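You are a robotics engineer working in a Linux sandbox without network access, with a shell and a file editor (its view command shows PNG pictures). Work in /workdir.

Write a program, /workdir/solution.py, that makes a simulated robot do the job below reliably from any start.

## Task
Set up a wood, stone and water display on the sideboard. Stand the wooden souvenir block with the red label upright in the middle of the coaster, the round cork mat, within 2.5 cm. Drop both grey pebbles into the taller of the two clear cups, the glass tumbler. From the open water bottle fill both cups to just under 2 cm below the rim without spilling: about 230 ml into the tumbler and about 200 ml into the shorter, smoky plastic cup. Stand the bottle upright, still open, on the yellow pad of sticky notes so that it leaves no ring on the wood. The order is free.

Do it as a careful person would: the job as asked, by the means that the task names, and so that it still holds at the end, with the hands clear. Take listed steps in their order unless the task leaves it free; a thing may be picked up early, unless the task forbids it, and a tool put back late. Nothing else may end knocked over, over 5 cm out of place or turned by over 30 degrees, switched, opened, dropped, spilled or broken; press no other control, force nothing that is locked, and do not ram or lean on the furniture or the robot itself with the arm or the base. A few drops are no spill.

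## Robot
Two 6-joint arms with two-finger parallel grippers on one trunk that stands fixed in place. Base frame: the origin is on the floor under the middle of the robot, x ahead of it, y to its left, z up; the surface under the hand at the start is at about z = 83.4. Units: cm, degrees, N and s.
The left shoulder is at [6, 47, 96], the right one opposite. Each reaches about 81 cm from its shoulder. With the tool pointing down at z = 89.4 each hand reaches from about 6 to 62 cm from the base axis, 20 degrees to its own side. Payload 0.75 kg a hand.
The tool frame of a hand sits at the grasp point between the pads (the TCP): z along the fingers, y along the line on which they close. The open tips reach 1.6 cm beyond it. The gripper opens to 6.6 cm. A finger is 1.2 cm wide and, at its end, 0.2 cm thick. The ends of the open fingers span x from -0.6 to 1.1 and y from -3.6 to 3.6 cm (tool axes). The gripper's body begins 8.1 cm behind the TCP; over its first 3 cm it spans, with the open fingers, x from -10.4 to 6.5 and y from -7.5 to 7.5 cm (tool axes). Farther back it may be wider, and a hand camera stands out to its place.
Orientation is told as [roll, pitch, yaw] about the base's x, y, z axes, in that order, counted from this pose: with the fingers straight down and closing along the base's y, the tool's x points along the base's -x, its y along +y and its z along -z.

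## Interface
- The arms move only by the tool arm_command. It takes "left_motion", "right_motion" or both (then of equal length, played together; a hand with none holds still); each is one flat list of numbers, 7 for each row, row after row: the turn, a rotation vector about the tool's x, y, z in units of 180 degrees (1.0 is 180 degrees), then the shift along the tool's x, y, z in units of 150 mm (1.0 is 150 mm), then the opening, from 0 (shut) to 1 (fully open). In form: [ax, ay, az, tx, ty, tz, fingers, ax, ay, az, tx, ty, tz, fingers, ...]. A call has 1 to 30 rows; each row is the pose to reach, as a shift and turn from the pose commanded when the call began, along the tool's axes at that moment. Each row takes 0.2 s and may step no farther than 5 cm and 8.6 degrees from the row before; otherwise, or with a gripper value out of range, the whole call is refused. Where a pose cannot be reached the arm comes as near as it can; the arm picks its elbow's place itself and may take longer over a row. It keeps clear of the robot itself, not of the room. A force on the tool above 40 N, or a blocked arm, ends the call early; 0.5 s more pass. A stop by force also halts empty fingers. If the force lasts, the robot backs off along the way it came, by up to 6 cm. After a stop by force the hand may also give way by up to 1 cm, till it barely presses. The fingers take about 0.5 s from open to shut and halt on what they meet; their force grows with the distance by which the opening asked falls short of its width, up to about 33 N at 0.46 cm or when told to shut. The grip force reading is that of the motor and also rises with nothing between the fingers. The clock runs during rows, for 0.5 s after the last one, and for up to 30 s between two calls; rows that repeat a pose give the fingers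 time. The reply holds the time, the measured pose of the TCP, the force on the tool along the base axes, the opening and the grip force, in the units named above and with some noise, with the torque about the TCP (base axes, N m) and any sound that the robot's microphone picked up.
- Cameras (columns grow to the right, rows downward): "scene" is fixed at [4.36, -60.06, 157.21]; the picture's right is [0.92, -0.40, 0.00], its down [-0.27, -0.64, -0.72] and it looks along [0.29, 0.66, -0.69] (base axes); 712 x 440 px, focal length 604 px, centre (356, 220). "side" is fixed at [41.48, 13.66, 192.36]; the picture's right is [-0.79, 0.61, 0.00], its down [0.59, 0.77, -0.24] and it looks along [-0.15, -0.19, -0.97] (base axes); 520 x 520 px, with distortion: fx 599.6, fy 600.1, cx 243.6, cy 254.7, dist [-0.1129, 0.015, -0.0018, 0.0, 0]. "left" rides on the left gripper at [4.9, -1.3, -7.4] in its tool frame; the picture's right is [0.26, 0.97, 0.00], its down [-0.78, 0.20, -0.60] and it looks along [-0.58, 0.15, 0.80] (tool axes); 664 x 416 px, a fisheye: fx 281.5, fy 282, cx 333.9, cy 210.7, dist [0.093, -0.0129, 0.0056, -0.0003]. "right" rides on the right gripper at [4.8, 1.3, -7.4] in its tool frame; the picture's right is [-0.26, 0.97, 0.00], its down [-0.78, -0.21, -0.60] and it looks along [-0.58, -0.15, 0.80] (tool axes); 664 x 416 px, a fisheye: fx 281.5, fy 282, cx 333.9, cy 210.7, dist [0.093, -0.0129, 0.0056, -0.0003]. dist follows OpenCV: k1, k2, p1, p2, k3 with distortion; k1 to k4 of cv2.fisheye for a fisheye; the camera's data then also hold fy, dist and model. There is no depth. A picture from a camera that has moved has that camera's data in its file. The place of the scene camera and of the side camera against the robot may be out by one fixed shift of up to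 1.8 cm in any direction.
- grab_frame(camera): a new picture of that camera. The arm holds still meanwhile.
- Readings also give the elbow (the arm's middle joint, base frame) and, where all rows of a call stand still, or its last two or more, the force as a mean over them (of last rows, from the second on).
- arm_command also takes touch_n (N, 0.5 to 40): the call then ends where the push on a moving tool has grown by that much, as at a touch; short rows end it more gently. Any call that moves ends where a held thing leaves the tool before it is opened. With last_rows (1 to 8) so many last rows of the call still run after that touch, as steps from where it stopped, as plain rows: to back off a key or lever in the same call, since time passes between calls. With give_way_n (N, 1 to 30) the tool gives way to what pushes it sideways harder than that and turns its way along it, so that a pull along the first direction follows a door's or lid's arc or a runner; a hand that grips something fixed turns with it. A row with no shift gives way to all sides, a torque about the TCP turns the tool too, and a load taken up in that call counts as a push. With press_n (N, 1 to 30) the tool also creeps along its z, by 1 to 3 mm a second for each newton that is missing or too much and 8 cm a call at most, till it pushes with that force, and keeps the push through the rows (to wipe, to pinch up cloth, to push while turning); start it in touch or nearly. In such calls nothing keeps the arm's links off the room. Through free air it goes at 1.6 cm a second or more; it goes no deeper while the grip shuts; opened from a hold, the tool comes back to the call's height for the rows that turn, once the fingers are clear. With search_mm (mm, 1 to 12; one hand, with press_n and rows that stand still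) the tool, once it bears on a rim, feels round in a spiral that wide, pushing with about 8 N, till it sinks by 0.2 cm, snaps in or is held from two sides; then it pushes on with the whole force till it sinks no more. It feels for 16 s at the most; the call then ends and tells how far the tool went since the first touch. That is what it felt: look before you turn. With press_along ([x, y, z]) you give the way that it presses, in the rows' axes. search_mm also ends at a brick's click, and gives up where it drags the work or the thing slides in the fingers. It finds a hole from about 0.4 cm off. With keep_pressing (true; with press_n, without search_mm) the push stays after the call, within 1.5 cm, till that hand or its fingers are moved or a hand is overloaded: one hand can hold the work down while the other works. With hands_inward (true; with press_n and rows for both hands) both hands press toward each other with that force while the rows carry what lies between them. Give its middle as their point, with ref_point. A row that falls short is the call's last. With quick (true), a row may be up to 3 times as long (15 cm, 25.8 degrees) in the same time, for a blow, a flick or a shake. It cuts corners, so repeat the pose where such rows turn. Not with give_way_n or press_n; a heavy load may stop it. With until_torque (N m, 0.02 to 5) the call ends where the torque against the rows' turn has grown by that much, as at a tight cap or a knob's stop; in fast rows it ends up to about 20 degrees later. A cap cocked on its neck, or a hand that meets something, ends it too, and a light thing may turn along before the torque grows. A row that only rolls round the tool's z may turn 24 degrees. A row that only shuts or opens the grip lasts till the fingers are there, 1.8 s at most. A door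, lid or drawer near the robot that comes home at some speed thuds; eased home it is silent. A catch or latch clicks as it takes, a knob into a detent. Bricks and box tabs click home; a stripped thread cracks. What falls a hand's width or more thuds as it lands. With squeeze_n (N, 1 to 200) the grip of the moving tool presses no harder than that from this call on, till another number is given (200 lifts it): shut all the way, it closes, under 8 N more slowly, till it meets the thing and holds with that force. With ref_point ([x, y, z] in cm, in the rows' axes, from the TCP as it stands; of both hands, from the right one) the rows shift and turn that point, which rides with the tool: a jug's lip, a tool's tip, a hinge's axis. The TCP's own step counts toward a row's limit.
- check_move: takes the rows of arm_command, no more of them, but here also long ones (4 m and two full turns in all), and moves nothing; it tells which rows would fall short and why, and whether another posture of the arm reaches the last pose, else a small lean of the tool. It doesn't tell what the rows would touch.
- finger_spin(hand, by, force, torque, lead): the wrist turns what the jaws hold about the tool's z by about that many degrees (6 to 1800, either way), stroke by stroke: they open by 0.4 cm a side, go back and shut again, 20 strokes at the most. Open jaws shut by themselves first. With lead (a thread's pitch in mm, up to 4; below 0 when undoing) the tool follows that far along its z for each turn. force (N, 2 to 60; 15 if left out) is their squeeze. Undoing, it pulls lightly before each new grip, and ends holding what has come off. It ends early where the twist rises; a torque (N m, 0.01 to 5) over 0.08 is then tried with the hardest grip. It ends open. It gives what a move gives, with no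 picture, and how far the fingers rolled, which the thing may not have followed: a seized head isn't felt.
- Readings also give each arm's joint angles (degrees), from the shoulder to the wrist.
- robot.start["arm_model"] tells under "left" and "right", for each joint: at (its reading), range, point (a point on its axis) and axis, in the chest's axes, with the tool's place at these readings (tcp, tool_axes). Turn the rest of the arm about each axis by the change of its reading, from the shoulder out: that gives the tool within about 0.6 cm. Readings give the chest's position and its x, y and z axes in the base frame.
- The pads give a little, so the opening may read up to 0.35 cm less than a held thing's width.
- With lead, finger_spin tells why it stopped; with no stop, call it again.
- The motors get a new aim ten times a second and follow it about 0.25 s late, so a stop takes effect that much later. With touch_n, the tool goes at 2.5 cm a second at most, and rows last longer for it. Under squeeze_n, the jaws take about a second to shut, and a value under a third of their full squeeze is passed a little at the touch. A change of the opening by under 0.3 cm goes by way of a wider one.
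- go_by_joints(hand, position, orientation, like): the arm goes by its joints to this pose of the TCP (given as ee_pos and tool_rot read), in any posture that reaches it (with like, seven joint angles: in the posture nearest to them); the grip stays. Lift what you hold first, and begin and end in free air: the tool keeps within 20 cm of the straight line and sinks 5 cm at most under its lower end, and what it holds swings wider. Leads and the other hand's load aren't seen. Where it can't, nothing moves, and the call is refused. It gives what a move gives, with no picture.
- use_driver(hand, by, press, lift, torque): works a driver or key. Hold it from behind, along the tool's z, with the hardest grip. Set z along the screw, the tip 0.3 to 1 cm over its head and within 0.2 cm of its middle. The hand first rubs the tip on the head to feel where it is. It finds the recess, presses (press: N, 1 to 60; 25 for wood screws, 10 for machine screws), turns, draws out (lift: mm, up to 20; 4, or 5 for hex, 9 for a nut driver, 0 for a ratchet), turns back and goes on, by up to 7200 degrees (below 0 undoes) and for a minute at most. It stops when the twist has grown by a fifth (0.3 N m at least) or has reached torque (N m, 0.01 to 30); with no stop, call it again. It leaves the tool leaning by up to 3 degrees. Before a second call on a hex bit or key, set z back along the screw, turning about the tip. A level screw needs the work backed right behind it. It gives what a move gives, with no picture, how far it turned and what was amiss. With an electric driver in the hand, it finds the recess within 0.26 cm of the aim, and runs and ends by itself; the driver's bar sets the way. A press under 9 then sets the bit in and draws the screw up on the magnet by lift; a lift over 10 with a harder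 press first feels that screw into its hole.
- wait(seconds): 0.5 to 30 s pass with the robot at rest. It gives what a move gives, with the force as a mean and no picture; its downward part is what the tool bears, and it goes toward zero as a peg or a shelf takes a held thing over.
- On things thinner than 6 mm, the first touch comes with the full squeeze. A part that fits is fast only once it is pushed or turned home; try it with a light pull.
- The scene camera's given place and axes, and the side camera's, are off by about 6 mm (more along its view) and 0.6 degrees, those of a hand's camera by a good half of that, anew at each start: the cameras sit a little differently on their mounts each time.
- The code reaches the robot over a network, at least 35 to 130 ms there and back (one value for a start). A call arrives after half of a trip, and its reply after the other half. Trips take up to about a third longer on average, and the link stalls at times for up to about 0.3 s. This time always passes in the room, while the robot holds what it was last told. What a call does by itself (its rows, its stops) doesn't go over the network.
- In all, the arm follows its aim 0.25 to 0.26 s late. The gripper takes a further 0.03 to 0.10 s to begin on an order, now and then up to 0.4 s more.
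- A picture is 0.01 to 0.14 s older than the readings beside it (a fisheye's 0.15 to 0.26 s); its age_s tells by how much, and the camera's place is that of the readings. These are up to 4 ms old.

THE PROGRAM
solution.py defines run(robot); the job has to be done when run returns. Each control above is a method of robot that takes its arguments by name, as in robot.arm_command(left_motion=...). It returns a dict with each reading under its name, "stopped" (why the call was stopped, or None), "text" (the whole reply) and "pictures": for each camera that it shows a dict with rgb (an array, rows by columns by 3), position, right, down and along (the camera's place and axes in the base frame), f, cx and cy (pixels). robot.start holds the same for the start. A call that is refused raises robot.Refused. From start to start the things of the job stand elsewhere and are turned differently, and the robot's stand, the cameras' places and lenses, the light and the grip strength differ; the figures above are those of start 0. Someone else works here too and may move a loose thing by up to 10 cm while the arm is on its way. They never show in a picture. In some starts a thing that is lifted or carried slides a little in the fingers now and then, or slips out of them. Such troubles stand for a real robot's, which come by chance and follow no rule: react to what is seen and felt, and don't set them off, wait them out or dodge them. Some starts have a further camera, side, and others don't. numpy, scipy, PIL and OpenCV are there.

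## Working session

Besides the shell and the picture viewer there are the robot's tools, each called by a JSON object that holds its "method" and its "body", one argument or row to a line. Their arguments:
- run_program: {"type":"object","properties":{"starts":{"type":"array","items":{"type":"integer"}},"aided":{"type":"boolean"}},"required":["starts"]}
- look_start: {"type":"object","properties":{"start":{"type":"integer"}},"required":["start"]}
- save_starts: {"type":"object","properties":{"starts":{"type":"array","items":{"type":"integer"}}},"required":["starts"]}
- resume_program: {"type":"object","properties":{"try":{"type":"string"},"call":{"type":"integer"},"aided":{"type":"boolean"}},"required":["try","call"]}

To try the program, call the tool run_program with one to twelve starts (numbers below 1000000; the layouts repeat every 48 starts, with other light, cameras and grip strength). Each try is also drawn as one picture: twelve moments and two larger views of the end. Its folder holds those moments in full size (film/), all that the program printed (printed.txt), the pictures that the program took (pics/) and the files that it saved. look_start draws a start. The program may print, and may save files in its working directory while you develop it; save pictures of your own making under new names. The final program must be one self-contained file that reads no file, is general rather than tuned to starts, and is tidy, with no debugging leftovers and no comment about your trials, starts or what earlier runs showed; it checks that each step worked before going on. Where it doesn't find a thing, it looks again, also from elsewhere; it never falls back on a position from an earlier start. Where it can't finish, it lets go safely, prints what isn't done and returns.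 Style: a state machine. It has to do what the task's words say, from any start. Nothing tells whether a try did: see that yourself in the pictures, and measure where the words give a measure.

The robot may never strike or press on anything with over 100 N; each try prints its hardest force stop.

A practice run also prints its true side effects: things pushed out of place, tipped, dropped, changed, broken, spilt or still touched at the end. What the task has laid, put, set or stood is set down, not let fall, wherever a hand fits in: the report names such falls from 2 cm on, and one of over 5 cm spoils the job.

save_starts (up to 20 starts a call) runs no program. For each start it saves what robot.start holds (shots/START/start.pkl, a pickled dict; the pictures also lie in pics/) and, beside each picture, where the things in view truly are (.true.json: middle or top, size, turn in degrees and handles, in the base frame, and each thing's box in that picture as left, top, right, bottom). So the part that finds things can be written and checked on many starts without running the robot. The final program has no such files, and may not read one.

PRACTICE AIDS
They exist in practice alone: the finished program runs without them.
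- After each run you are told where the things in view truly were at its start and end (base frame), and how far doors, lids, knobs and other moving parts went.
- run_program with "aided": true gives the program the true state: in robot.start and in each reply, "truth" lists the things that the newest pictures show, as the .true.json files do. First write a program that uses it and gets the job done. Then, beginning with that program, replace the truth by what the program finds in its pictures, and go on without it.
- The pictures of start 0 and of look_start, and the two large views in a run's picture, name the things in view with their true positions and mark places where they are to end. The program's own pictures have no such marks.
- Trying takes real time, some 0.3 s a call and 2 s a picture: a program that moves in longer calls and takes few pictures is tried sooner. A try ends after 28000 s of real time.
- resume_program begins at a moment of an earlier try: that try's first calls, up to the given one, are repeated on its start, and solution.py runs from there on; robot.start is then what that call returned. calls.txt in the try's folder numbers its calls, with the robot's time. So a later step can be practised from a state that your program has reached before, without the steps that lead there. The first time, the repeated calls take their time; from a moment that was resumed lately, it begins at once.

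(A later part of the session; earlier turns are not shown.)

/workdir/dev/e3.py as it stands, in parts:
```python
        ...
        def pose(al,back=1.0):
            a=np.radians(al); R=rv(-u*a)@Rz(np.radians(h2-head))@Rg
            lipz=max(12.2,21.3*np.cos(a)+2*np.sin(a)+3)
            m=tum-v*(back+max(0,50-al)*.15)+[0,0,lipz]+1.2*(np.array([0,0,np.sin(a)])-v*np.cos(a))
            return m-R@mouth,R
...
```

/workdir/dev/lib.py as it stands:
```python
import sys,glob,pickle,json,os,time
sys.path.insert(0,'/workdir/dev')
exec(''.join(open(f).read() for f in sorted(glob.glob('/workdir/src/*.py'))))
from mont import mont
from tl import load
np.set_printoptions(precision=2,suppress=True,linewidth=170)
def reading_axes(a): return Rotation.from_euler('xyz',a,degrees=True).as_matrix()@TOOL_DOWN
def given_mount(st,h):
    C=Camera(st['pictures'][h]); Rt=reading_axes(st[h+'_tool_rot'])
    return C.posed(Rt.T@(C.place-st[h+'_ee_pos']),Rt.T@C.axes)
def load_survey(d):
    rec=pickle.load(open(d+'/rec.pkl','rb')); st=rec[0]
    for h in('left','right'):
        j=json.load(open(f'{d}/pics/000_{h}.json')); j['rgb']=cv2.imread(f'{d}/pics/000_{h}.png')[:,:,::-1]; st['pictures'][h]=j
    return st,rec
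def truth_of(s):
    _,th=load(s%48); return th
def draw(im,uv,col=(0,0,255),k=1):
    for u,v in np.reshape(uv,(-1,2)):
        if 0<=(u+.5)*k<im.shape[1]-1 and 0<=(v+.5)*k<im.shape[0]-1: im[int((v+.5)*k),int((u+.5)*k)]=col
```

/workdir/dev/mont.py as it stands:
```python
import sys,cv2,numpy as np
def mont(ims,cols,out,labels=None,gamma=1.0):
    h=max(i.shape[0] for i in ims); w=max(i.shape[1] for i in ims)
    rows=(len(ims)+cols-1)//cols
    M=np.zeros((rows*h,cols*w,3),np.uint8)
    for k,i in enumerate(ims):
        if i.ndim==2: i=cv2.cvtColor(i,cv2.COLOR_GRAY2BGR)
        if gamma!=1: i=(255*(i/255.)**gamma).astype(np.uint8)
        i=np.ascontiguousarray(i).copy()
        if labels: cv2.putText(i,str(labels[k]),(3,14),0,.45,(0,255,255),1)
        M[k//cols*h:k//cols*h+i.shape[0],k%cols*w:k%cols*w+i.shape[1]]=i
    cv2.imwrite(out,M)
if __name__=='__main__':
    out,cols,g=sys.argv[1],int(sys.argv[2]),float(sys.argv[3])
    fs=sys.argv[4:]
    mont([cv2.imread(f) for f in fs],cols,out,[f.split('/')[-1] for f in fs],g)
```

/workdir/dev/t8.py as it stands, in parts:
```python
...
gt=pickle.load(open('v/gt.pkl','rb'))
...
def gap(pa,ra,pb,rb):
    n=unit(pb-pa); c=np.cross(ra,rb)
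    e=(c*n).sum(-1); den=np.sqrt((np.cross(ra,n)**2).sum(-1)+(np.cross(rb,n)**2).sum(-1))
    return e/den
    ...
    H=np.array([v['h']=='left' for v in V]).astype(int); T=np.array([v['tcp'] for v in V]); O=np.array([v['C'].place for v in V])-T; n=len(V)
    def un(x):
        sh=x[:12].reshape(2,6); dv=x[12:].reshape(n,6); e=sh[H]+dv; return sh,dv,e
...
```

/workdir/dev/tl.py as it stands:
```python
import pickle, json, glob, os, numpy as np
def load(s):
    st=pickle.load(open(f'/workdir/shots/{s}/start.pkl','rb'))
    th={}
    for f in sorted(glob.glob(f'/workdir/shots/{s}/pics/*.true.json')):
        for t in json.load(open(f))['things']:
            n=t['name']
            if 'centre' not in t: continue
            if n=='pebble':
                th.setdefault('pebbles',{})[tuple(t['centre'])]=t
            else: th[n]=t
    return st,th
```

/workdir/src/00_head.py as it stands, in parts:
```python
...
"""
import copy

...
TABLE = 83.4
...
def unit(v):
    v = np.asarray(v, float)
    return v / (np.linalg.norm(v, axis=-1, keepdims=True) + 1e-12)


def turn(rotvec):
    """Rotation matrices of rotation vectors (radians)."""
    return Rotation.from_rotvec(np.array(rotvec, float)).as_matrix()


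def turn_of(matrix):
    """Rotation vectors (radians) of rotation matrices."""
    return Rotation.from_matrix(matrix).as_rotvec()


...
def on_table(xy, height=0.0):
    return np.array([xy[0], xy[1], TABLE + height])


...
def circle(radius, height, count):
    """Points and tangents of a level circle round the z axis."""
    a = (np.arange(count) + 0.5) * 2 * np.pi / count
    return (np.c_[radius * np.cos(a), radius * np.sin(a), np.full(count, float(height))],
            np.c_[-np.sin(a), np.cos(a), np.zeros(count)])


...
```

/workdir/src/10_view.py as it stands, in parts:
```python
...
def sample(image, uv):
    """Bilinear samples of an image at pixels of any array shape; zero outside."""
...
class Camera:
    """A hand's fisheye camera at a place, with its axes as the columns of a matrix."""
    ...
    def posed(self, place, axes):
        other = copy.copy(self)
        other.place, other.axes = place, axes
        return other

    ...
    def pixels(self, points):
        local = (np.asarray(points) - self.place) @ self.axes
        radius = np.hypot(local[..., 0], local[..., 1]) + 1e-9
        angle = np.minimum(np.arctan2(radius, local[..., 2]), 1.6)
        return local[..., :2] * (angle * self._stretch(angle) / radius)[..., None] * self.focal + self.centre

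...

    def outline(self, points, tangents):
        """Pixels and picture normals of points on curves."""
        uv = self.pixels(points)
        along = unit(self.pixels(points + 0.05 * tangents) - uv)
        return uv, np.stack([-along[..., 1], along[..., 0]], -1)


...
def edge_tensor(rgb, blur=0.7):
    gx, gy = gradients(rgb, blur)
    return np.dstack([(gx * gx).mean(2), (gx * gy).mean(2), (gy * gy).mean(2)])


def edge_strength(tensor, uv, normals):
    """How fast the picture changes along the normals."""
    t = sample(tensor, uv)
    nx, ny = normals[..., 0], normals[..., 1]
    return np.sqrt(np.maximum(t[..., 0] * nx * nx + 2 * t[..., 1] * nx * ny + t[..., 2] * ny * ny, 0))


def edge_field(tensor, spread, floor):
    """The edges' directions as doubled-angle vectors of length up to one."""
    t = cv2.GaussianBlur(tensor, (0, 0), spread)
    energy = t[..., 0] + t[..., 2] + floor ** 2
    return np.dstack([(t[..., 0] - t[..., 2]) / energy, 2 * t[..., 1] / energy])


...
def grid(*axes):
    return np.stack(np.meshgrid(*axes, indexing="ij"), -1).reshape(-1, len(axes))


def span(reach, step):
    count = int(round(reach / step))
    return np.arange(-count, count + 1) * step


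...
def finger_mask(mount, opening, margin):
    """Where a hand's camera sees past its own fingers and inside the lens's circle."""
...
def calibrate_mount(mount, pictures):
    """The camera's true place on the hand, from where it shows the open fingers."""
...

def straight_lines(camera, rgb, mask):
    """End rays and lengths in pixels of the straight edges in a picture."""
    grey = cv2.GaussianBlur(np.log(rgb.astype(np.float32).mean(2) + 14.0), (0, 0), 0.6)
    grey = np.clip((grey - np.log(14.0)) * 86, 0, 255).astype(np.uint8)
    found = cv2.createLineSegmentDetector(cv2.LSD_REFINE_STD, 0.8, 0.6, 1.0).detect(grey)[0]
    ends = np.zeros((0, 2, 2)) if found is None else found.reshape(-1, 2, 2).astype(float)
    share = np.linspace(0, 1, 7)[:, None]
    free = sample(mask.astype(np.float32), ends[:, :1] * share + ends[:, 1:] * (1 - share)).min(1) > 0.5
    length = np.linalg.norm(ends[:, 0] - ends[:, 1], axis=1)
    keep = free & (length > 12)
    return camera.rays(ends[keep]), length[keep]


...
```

View /workdir/v/a.png

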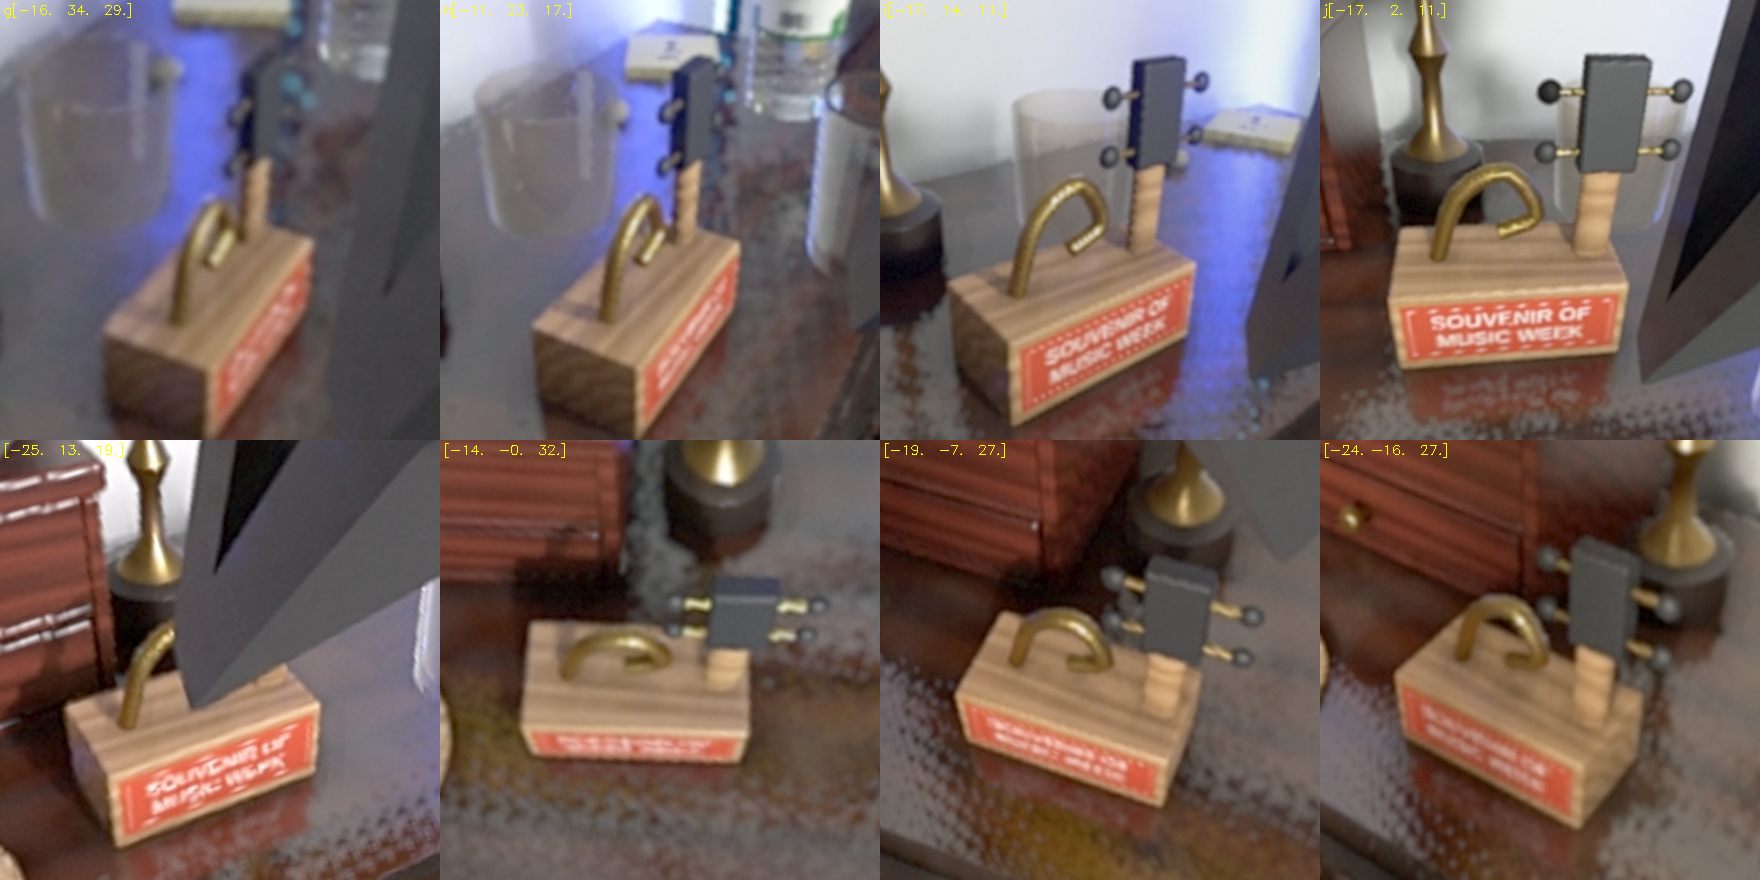

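```bash
cd /workdir
cat > src/20_arm.py <<'E'
# ---------------------------------------------------------------- the arms' kinematics

JOINT_RANGES = np.radians([[-175, 175], [-104, 70], [2, 178], [-175, 175], [-105, 126], [-175, 175]])
UPPER_ARM, ELBOW_OFFSET, FOREARM, WRIST_TO_TCP = 30.0, 5.95, 30.0, 19.97
SHOULDERS = {"left": np.array([6.0, 47.0, 96.0]), "right": np.array([6.0, -47.0, 96.0])}
JOINT_SIGNS = {"left": np.array([-1, 1, 1, -1, 1, -1]), "right": np.ones(6)}


def about(axis, angles):
    """Rotation matrices about the base's y (1) or z (2) axis, for angles of any array shape."""
    a, b = (axis + 1) % 3, (axis + 2) % 3
    matrix = np.zeros(np.shape(angles) + (3, 3))
    matrix[..., axis, axis] = 1
    matrix[..., a, a] = matrix[..., b, b] = np.cos(angles)
    matrix[..., b, a] = np.sin(angles)
    matrix[..., a, b] = -np.sin(angles)
    return matrix


def forward(side, joints):
    """The TCP, the tool's axes and the elbow for joint angles."""
    q = np.moveaxis(joints * JOINT_SIGNS[side], -1, 0)
    upper = about(2, q[0]) @ about(1, q[1])
    elbow = SHOULDERS[side] + upper @ [ELBOW_OFFSET, 0, UPPER_ARM]
    fore = upper @ about(1, q[2])
    axes = fore @ about(2, q[3]) @ about(1, q[4]) @ about(2, q[5])
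    return elbow + FOREARM * fore[..., 2] + WRIST_TO_TCP * axes[..., 2], axes, elbow


def inverse(side, place, axes, bend):
    """Joint angles for tool poses with the wrist bent one way (1) or the other (-1), and the degrees they spare."""
    wrist = place - WRIST_TO_TCP * axes[..., 2] - SHOULDERS[side]
    upper, lean = np.hypot(ELBOW_OFFSET, UPPER_ARM), np.arctan2(ELBOW_OFFSET, UPPER_ARM)
    cosine = ((wrist ** 2).sum(-1) - upper ** 2 - FOREARM ** 2) / (2 * upper * FOREARM)
    knee = np.arccos(np.clip(cosine, -1, 1))
    q1 = np.arctan2(wrist[..., 1], wrist[..., 0])
    q2 = (np.arctan2(np.hypot(wrist[..., 0], wrist[..., 1]), wrist[..., 2]) - lean
          - np.arctan2(FOREARM * np.sin(knee), upper + FOREARM * np.cos(knee)))
    hand = np.swapaxes(about(2, q1) @ about(1, q2 + knee + lean), -1, -2) @ axes
    joints = np.stack([q1, q2, knee + lean, np.arctan2(bend * hand[..., 1, 2], bend * hand[..., 0, 2]),
                       bend * np.arccos(np.clip(hand[..., 2, 2], -1, 1)),
                       np.arctan2(bend * hand[..., 2, 1], -bend * hand[..., 2, 0])], -1) * JOINT_SIGNS[side]
    spare = np.minimum(joints - JOINT_RANGES[:, 0], JOINT_RANGES[:, 1] - joints).min(-1)
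    spare = np.minimum(spare, np.minimum(np.abs(joints[..., 4]) - 0.15, knee - 0.3))
    return joints, np.degrees(spare)
E
cat > dev/t11.py <<'E'
src=open('/workdir/dev/t8.py').read()
src=src[:src.index("    def un(x):")]+'''
    Q=[inverse(v['h'],v['tcp'],v['C'].axes@given_mount(st,v['h']).axes.T,1)[0] for v in V]; JJ=[]
    for v,q in zip(V,Q):
        p,R,_=forward(v['h'],q); p2,R2,_=forward(v['h'],q+1e-4*np.eye(6))
        Jq=np.c_[turn_of(R2@R.T),p2-p].T/1e-4
        Jt=np.r_[R,np.zeros((3,3))]
        JJ.append(np.c_[Jq,Jt,np.r_[np.zeros((3,3)),np.eye(3)]])
    JJ=np.array(JJ)
    for name,pri in (('joints',[.03]*6+[.008]*3+[.2]*3),('both',[.02]*6+[.05]*3+[.2]*3),('tool',[1e-4]*6+[.05]*3+[.5]*3)):
        def un(x):
            sh=x[:24].reshape(2,12); dv=x[24:].reshape(n,6); return sh,dv,np.einsum('nij,nj->ni',JJ,sh[H]*pri)+dv*[.007,.007,.007,.2,.2,.2]
        def res(x,sig):
            sh,dv,e=un(x); R=turn(e[:,:3]); P=T+np.einsum('nij,nj->ni',R,O)+e[:,3:]
            g=gap(P[I],np.einsum('nij,nj->ni',R[I],A),P[J],np.einsum('nij,nj->ni',R[J],B))/sig
            return np.r_[g/np.sqrt(1+g*g/4)*.7,x]
        x=np.zeros(24+6*n)
        for sig in(.02,.008,.003,.002): r=least_squares(res,x,args=(sig,),max_nfev=12); x=r.x
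        sh,dv,e=un(x); D=np.array([np.r_[np.degrees(e[k,:3]-turn_of(gt[s,v['tag']][0].axes@v['C'].axes.T))] for k,v in enumerate(V)])
        print(s,name,'cost %.0f prior %.0f'%(2*r.cost,(x**2).sum()),'dv',(dv*[.4,.4,.4,.2,.2,.2]).std(0),'vs gt',np.median(D,0))
        if name!='tool':
            for k in(0,1): print('    ',np.degrees((sh[k]*pri)[:9]).round(1))
'''
exec(src)
E
python dev/t11.py
```

```text
100 joints cost 1230 prior 75 dv [0.37 0.24 0.43 0.11 0.27 0.1 ] vs gt [-0.06 -0.51 -0.16]
     [ 1.7 -1.1  0.5 -1.  -2.2 -2.3 -0.2 -0.1 -0.2]
     [ 0.5 -0.  -1.2 -1.8  0.5 -1.8 -0.1  0.1  0.1]
100 both cost 1231 prior 77 dv [0.37 0.2  0.43 0.11 0.27 0.09] vs gt [ 0.02 -0.64 -0.09]
     [ 1.6 -1.   0.2 -0.9 -1.9 -0.4 -0.4 -0.4 -2.3]
     [ 0.4  0.1 -1.3 -1.6  0.1 -0.3 -0.5  0.2  1.6]
100 tool cost 1329 prior 151 dv [0.83 0.22 0.53 0.2  0.3  0.17] vs gt [ 0.11  0.09 -0.68]
101 joints cost 1092 prior 18 dv [0.12 0.11 0.21 0.06 0.12 0.07] vs gt [ 0.14 -0.85 -0.24]
     [-0.2 -0.8  0.2  1.1  1.3  1.3 -0.2 -0.2  0.1]
     [ 0.3 -0.3 -1.   0.2  0.6  0.1  0.1  0.3 -0. ]
101 both cost 1092 prior 18 dv [0.1  0.1  0.22 0.06 0.12 0.07] vs gt [ 0.18 -0.8  -0.28]
     [-0.2 -0.7  0.3  1.1  1.3  0.2 -0.4 -0.2  1.2]
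     [ 0.3 -0.3 -0.8  0.   0.4  0.   0.1  0.6 -0. ]
101 tool cost 1131 prior 53 dv [0.43 0.23 0.39 0.08 0.19 0.09] vs gt [-0.1  -0.69 -0.13]
102 joints cost 1147 prior 71 dv [0.18 0.3  0.38 0.08 0.29 0.13] vs gt [ 0.37 -0.73 -0.54]
     [ 0.4 -1.4  0.4 -1.2 -0.2 -0.4  0.1 -0.7 -0. ]
     [-0.9 -0.3 -1.5  1.5  2.6  0.9  0.   0.5 -0.1]
102 both cost 1145 prior 69 dv [0.23 0.32 0.36 0.08 0.29 0.12] vs gt [ 0.32 -0.85 -0.69]
     [ 0.2 -1.3  0.3 -1.   0.1 -0.1  0.1 -1.1 -0.4]
     [-0.8 -0.5 -1.2  1.   1.7  0.1 -0.2  1.3 -0.7]
102 tool cost 1193 prior 96 dv [0.5  0.37 0.47 0.15 0.28 0.11] vs gt [ 0.24 -0.11 -0.55]
103 joints cost 1211 prior 57 dv [0.22 0.22 0.25 0.09 0.22 0.14] vs gt [ 0.32 -0.54  0.06]
     [ 0.9 -0.1 -0.  -1.3  0.2  4.2 -0.2 -0.5  0.3]
     [-0.8 -0.2 -0.6  2.6  0.6 -3.1  0.2  0.6  0.2]
103 both cost 1201 prior 48 dv [0.23 0.23 0.24 0.09 0.2  0.15] vs gt [ 0.36 -0.59 -0.19]
     [ 0.6 -0.1 -0.  -1.3  0.4  0.6 -0.3 -0.8  3.9]
     [-0.7 -0.2 -0.6  1.8  0.2 -0.5  0.3  1.4  3.2]
103 tool cost 1243 prior 87 dv [0.41 0.45 0.47 0.13 0.21 0.15] vs gt [ 0.66 -0.5  -0.32]
```

```bash
cd /workdir
python - <<'E'
s=open('/workdir/src/10_view.py').read()
s=s[:s.index('def straight_lines')]
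s=s.replace('''    def outline(self, points, tangents):''','''    def carried(self, place, axes):
        """This camera, given in a tool's frame, with the tool at a pose."""
        return self.posed(place + axes @ self.place, axes @ self.axes)

    def nudged(self, nudge, pivot):
        """This camera turned about a pivot and then shifted: three radians and three cm."""
        rotation = turn(nudge[:3])
        return self.posed(pivot + rotation @ (self.place - pivot) + nudge[3:6], rotation @ self.axes)

    def outline(self, points, tangents):''')
open('/workdir/src/10_view.py','w').write(s)
E
cat > src/30_calib.py <<'E'
# ---------------------------------------------------------------- views and the arms' calibration

class View:
    """A picture of a hand's camera, with the joint angles at which it was taken."""

    def __init__(self, side, joints, mount, rgb, mask):
        self.side, self.joints, self.mount, self.rgb, self.mask = side, joints, mount, rgb, mask
        self.tensor = edge_tensor(rgb) * mask[..., None]
        self.fields = {}
        self.locate(np.zeros(6))

    def locate(self, offsets):
        self.tcp, self.tool, _ = forward(self.side, self.joints + offsets)
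        self.camera = self.mount.carried(self.tcp, self.tool)

    def field(self, spread):
        if spread not in self.fields:
            self.fields[spread] = edge_field(self.tensor, spread, 0.012) * self.mask[..., None]
        return self.fields[spread]

    def shows(self, uv):
        return sample(self.mask, uv) > 0

    def features(self):
        """Rays in the camera's axes and descriptors of the picture's distinct spots."""
        grey = cv2.GaussianBlur(np.log(self.rgb.astype(np.float32).mean(2) + 14.0), (0, 0), 0.6)
        grey = np.clip((grey - np.log(14.0)) * 86, 0, 255).astype(np.uint8)
        spots, looks = cv2.SIFT_create(1500, 3, 0.015, 10).detectAndCompute(grey, cv2.erode(self.mask, None, iterations=2))
        if len(spots) < 2:
            return np.zeros((2, 3)), np.zeros((2, 128))
        rays = self.camera.rays([spot.pt for spot in spots]) @ self.camera.axes
        return rays, np.sqrt(looks / looks.sum(1, keepdims=True))


def ray_gaps(place_a, rays_a, place_b, rays_b):
    """The angle by which two cameras' rays miss each other."""
    base = unit(place_b - place_a)
    levers = np.sqrt((np.cross(rays_a, base) ** 2 + np.cross(rays_b, base) ** 2).sum(-1))
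    return (np.cross(rays_a, rays_b) * base).sum(-1) / (levers + 1e-9)


def matched_rays(views):
    """Spots that two views share: the views' numbers and the rays in their cameras' axes."""
    features, found = [view.features() for view in views], []
    for i, j in itertools.combinations(range(len(views)), 2):
        a, b = views[i].camera, views[j].camera
        if not 4 < np.linalg.norm(a.place - b.place) < 36:
            continue
        unlike = np.sqrt(np.maximum(2 - 2 * features[i][1] @ features[j][1].T, 0))
        partner, nearest = unlike.argmin(1), np.partition(unlike, 1, axis=1)
        good = (nearest[:, 0] < 0.8 * nearest[:, 1]) & (unlike.argmin(0)[partner] == np.arange(len(partner)))
        rays_a, rays_b = features[i][0][good], features[j][0][partner[good]]
        world_a, world_b = rays_a @ a.axes.T, rays_b @ b.axes.T
        good = (np.abs(ray_gaps(a.place, world_a, b.place, world_b)) < 0.1) & ((rays_a * rays_b).sum(1) < 0.998)
        found.append((np.full(good.sum(), i), np.full(good.sum(), j), rays_a[good], rays_b[good]))
    return [np.concatenate(column) for column in zip(*found)]


def calibrate_arms(views):
    """Each arm's true joint angles less its readings, from the spots that its views share. Places the views too."""
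    first, second, rays_a, rays_b = matched_rays(views)
    offset_doubt = np.radians([1.0, 1.0, 1.0, 2.0, 2.0, 2.5])
    nudge_doubt = np.r_[np.radians([0.4] * 3), [0.2] * 3]
    sides = np.array([view.side for view in views])
    joints = np.array([view.joints for view in views])
    mount_places = np.array([view.mount.place for view in views])
    mount_axes = np.array([view.mount.axes for view in views])

    def cameras(x):
        tcp, tool = np.zeros((len(views), 3)), np.zeros((len(views), 3, 3))
        for side, offsets in zip(SHOULDERS, x[:12].reshape(2, 6) * offset_doubt):
            tcp[sides == side], tool[sides == side], _ = forward(side, joints[sides == side] + offsets)
        nudges = x[12:].reshape(-1, 6) * nudge_doubt
        tool = turn(nudges[:, :3]) @ tool
        return tcp + nudges[:, 3:] + np.einsum("nij,nj->ni", tool, mount_places), tool @ mount_axes

    def misfit(x, noise):
        places, axes = cameras(x)
        gaps = ray_gaps(places[first], np.einsum("nij,nj->ni", axes[first], rays_a),
                        places[second], np.einsum("nij,nj->ni", axes[second], rays_b)) / noise
        return np.r_[0.7 * gaps / np.sqrt(1 + gaps ** 2 / 4), x]

    x = np.zeros(12 + 6 * len(views))
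    for noise in (0.02, 0.008, 0.003, 0.002):
        x = least_squares(misfit, x, args=(noise,), max_nfev=12).x
    offsets = dict(zip(SHOULDERS, x[:12].reshape(2, 6) * offset_doubt))
    for view, place, axes in zip(views, *cameras(x)):
        view.locate(offsets[view.side])
        view.camera = view.camera.posed(place, axes)
    return offsets
E
sed -i 's/^import copy$/import copy\nimport itertools/' src/00_head.py
cat >> dev/lib.py <<'E'
def survey_views(d,skip=('rshut','r7','r8','l3','l4')):
    st,rec=load_survey(d); V=[]
    for h in('right','left'):
        m=given_mount(st,h); Ps=[(r['pictures'][h],r['extra']['tag']) for r in rec[1:] if h in r['pictures'] and r['extra']['tag'] not in skip]
        c=calibrate_mount(m,[p['rgb'] for p,_ in Ps[:2]]); mask=finger_mask(c,6.6,4)
        for p,tag in Ps+[(st['pictures'][h],h[0]+'s')]:
            C=Camera(p); Rt=C.axes@m.axes.T; tcp=C.place-Rt@m.place
            v=View(h,inverse(h,tcp,Rt,1)[0],c,np.ascontiguousarray(p['rgb']),mask); v.tag=tag; V.append(v)
    return V
def ortho(V,P,stat=np.nanmedian):
    import warnings; warnings.simplefilter('ignore'); S=[]
    for v in V:
        uv=v.camera.pixels(P); im=sample(v.rgb[:,:,::-1].astype(np.float32),uv); im[~v.shows(uv)|(np.linalg.norm(P-v.camera.place,axis=-1)>60)]=np.nan; S.append(im)
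    return np.nan_to_num(stat(S,0)).astype(np.uint8)
E
cat > dev/t12.py <<'E'
exec(open('/workdir/dev/lib.py').read())
L=pickle.load(open('v/layouts.pkl','rb')); ims=[]
for s in(100,101,102,103):
    V=survey_views(f'runs/007_start{s}'); t0=time.time(); off=calibrate_arms(V); print(time.time()-t0,{k:np.degrees(v).round(1) for k,v in off.items()})
    pickle.dump([(v.side,v.joints,v.mount.__dict__,v.rgb,v.mask,v.camera.place,v.camera.axes,v.tag) for v in V],open(f'v/views{s}.pkl','wb'))
    o=L[s%48]['chest']; k=8
    x,y=np.meshgrid(np.arange(15,-32,-1/k),np.arange(45,-75,-1/k),indexing='ij')
    im=ortho(V,np.stack([x+o[0],y+o[1],0*x+TABLE+.5],-1))
    for n in('block','coaster','tumbler','cup','bottle','pad','lid'):
        p=L[s%48][n]-o; cv2.circle(im,(int((45-p[1])*k),int((15-p[0])*k)),2,(0,0,255),-1)
    for i in range(-30,15,10):
        for j in range(-70,45,10): cv2.circle(im,((45-j)*k,(15-i)*k),1+(i==0 and j==0),(0,255,0),-1)
    ims.append(im)
mont(ims,2,'v/a.png',None,.7)
E
rm -f v/a.png; python dev/t12.py
```

```text
3.8948256969451904 {'left': array([ 0.4, -0.3, -0.5, -1.2,  0. , -1.5]), 'right': array([ 1.7, -1. ,  0.2, -1.1, -2. , -2.8])}
4.14472770690918 {'left': array([ 0.3, -0.3, -0.1,  0.8, -0.2,  0.3]), 'right': array([-0.3, -0.4,  0.2,  1.1,  1.1,  1.2])}
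3.7724521160125732 {'left': array([-0.7, -0.8, -0.5,  2.7,  2.4,  2.3]), 'right': array([ 1. , -0.9,  0.4, -1.3, -0.4, -0.6])}
3.801745891571045 {'left': array([-0.8, -0.8, -0.2,  3.3,  1.1, -2.5]), 'right': array([ 1.3, -0.2,  0.4, -1.6, -0.3,  4.5])}
```

View /workdir/v/a.png

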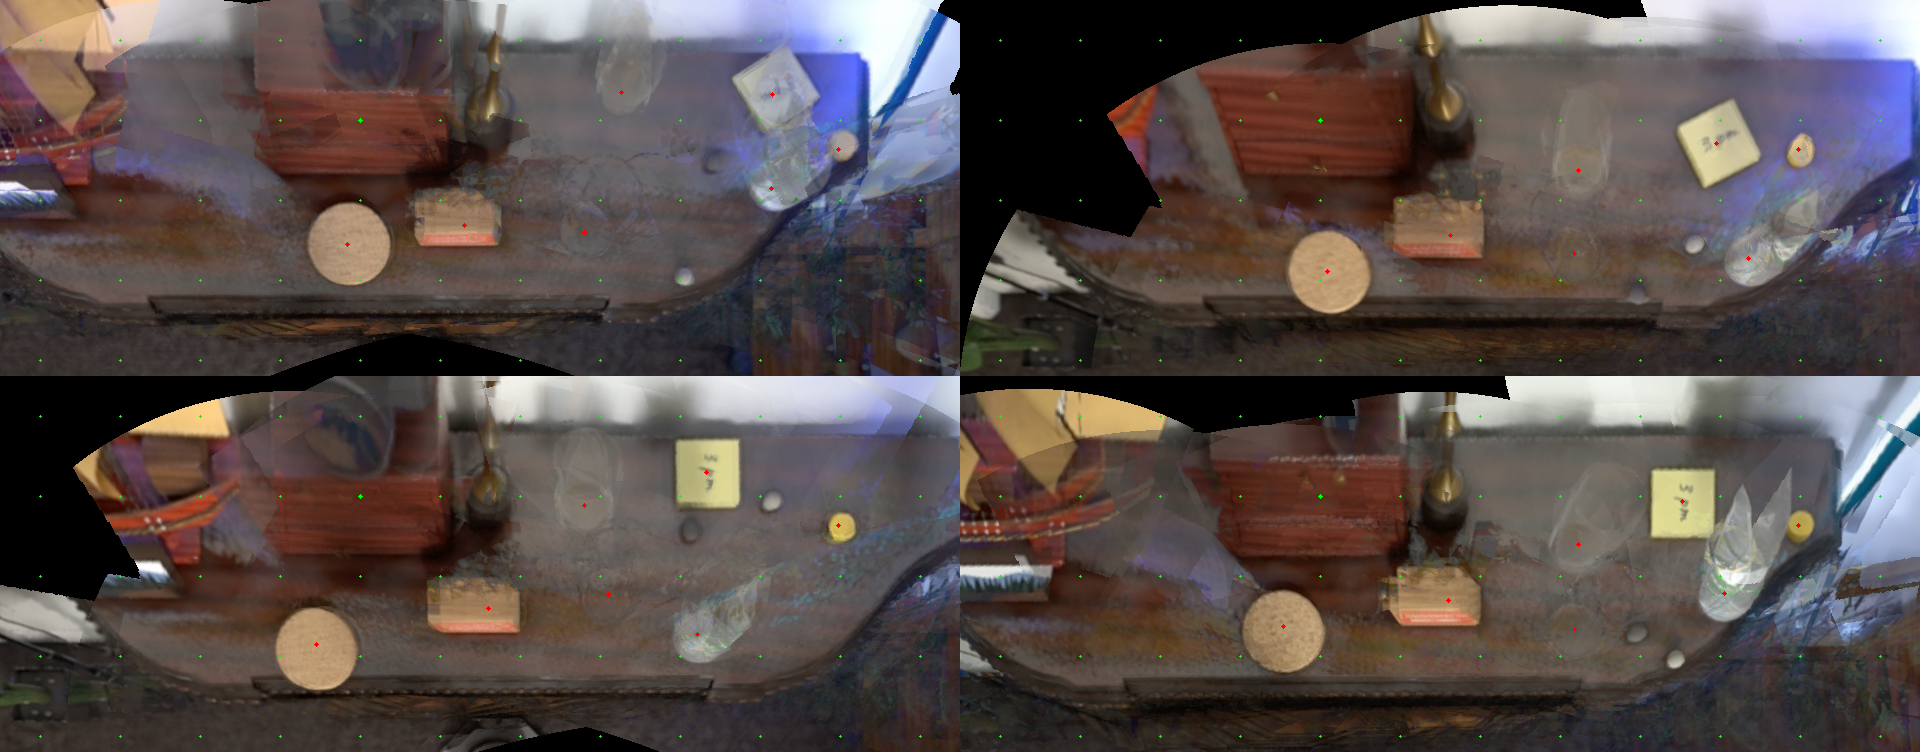

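```bash
cd /workdir && cat >> dev/lib.py <<'E'
def cached_views(s):
    V=[]
    for side,j,md,rgb,mask,p,a,tag in pickle.load(open(f'/workdir/v/views{s}.pkl','rb')):
        m=Camera.__new__(Camera); m.__dict__.update(md); v=View(side,j,m,rgb,mask); v.camera=v.camera.posed(p,a); v.tag=tag
        v.tool=a@m.axes.T; v.tcp=p-v.tool@m.place; V.append(v)
    return V
LAY=pickle.load(open('/workdir/v/layouts.pkl','rb'))
def ticks(im,k,r0,c0,step=1):
    im=np.ascontiguousarray(im)
    for i in np.arange(r0%(k*step),im.shape[0],k*step):
        for j in np.arange(c0%(k*step),im.shape[1],k*step):
            cv2.circle(im,(int(j),int(i)),1+(i==r0 or j==c0),(0,255,0),-1) if (i==r0 or j==c0 or ((i-r0)%(5*k)==0 and (j-c0)%(5*k)==0)) else im.__setitem__((int(i),int(j)),(0,255,0))
    return im
E
cat > dev/t13.py <<'E'
exec(open('/workdir/dev/lib.py').read())
ims=[];k=24
def ringmap(V,c,R,Hh):
    P,T=circle(1,0,48); tot=np.zeros(R.shape);n=tot+1
    for v in V:
        if np.linalg.norm(v.camera.place[:2]-c)>42: continue
        X=on_table(c)+R[...,None,None]*P+Hh[...,None,None]*UP; uv,nn=v.camera.outline(X,T)
        tot+=np.minimum(edge_strength(v.tensor,uv,nn),.08).sum(-1); n+=v.shows(uv).sum(-1)
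    return tot/n
for name,top,r0,h0 in(('tumbler',11,3.9,9.2),('cup',11,3.7,7.5)):
  for s in (101,102,103):
    V=cached_views(s); c=LAY[s%48][name]; G=c+grid(span(.8,.1),span(.8,.1))
    c=G[np.argmax([ringmap(V,g,np.array([r0]),np.array([h0]))[0] for g in G])]; print(name,s,c-LAY[s%48][name])
    Hh,R=np.meshgrid(np.arange(top,-1,-1/8),np.arange(0,5.5,1/8),indexing='ij'); m=ringmap(V,c,R,Hh)
    im=cv2.resize(np.clip((m-m.min())/(m.max()-m.min())*255,0,255).astype(np.uint8),None,fx=3,fy=3,interpolation=cv2.INTER_CUBIC)
    ims.append(ticks(cv2.cvtColor(im,cv2.COLOR_GRAY2BGR),k,top*k+1,1))
row1=np.hstack(ims); ims=[]
for s in(101,102):
    V=cached_views(s); b=on_table(LAY[s%48]['block'])
    z,y=np.meshgrid(np.arange(13,-1,-1/k),np.arange(7,-7,-1/k),indexing='ij')
    for x in(-2.5,-.5): ims.append(ticks(ortho(V,b+np.stack([0*y+x,y,z],-1)),k,13*k,7*k))
    ims.append(ticks(ortho(V,b+np.stack([z-6,y,0*y+4],-1)),k,7*k,7*k))
row2=np.hstack(ims); ims=[]; k=12
for s in(102,103):
    V=cached_views(s); b=on_table(LAY[s%48]['chest'])
    z,y=np.meshgrid(np.arange(25,-1,-1/k),np.arange(15,-22,-1/k),indexing='ij')
    for x in(-6.75,-.7): ims.append(ticks(ortho([v for v in V if v.tag in('r3','r4','l1','l2','r2')],b+np.stack([0*y+x,y,z],-1)),k,25*k,15*k))
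row3=np.hstack(ims); W=row2.shape[1]
cv2.imwrite('v/a.png',np.vstack([cv2.copyMakeBorder(r,0,0,0,W-r.shape[1],0) for r in(row1,row2,row3)]))
E
rm -f v/a.png; python dev/t13.py
```

```text
tumbler 101 [-0.1 -0.1]
tumbler 102 [-0.2 -0.1]
tumbler 103 [-0.3  0. ]
cup 101 [ 0.3 -0.1]
cup 102 [0.1 0. ]
cup 103 [-0.1  0.1]
```

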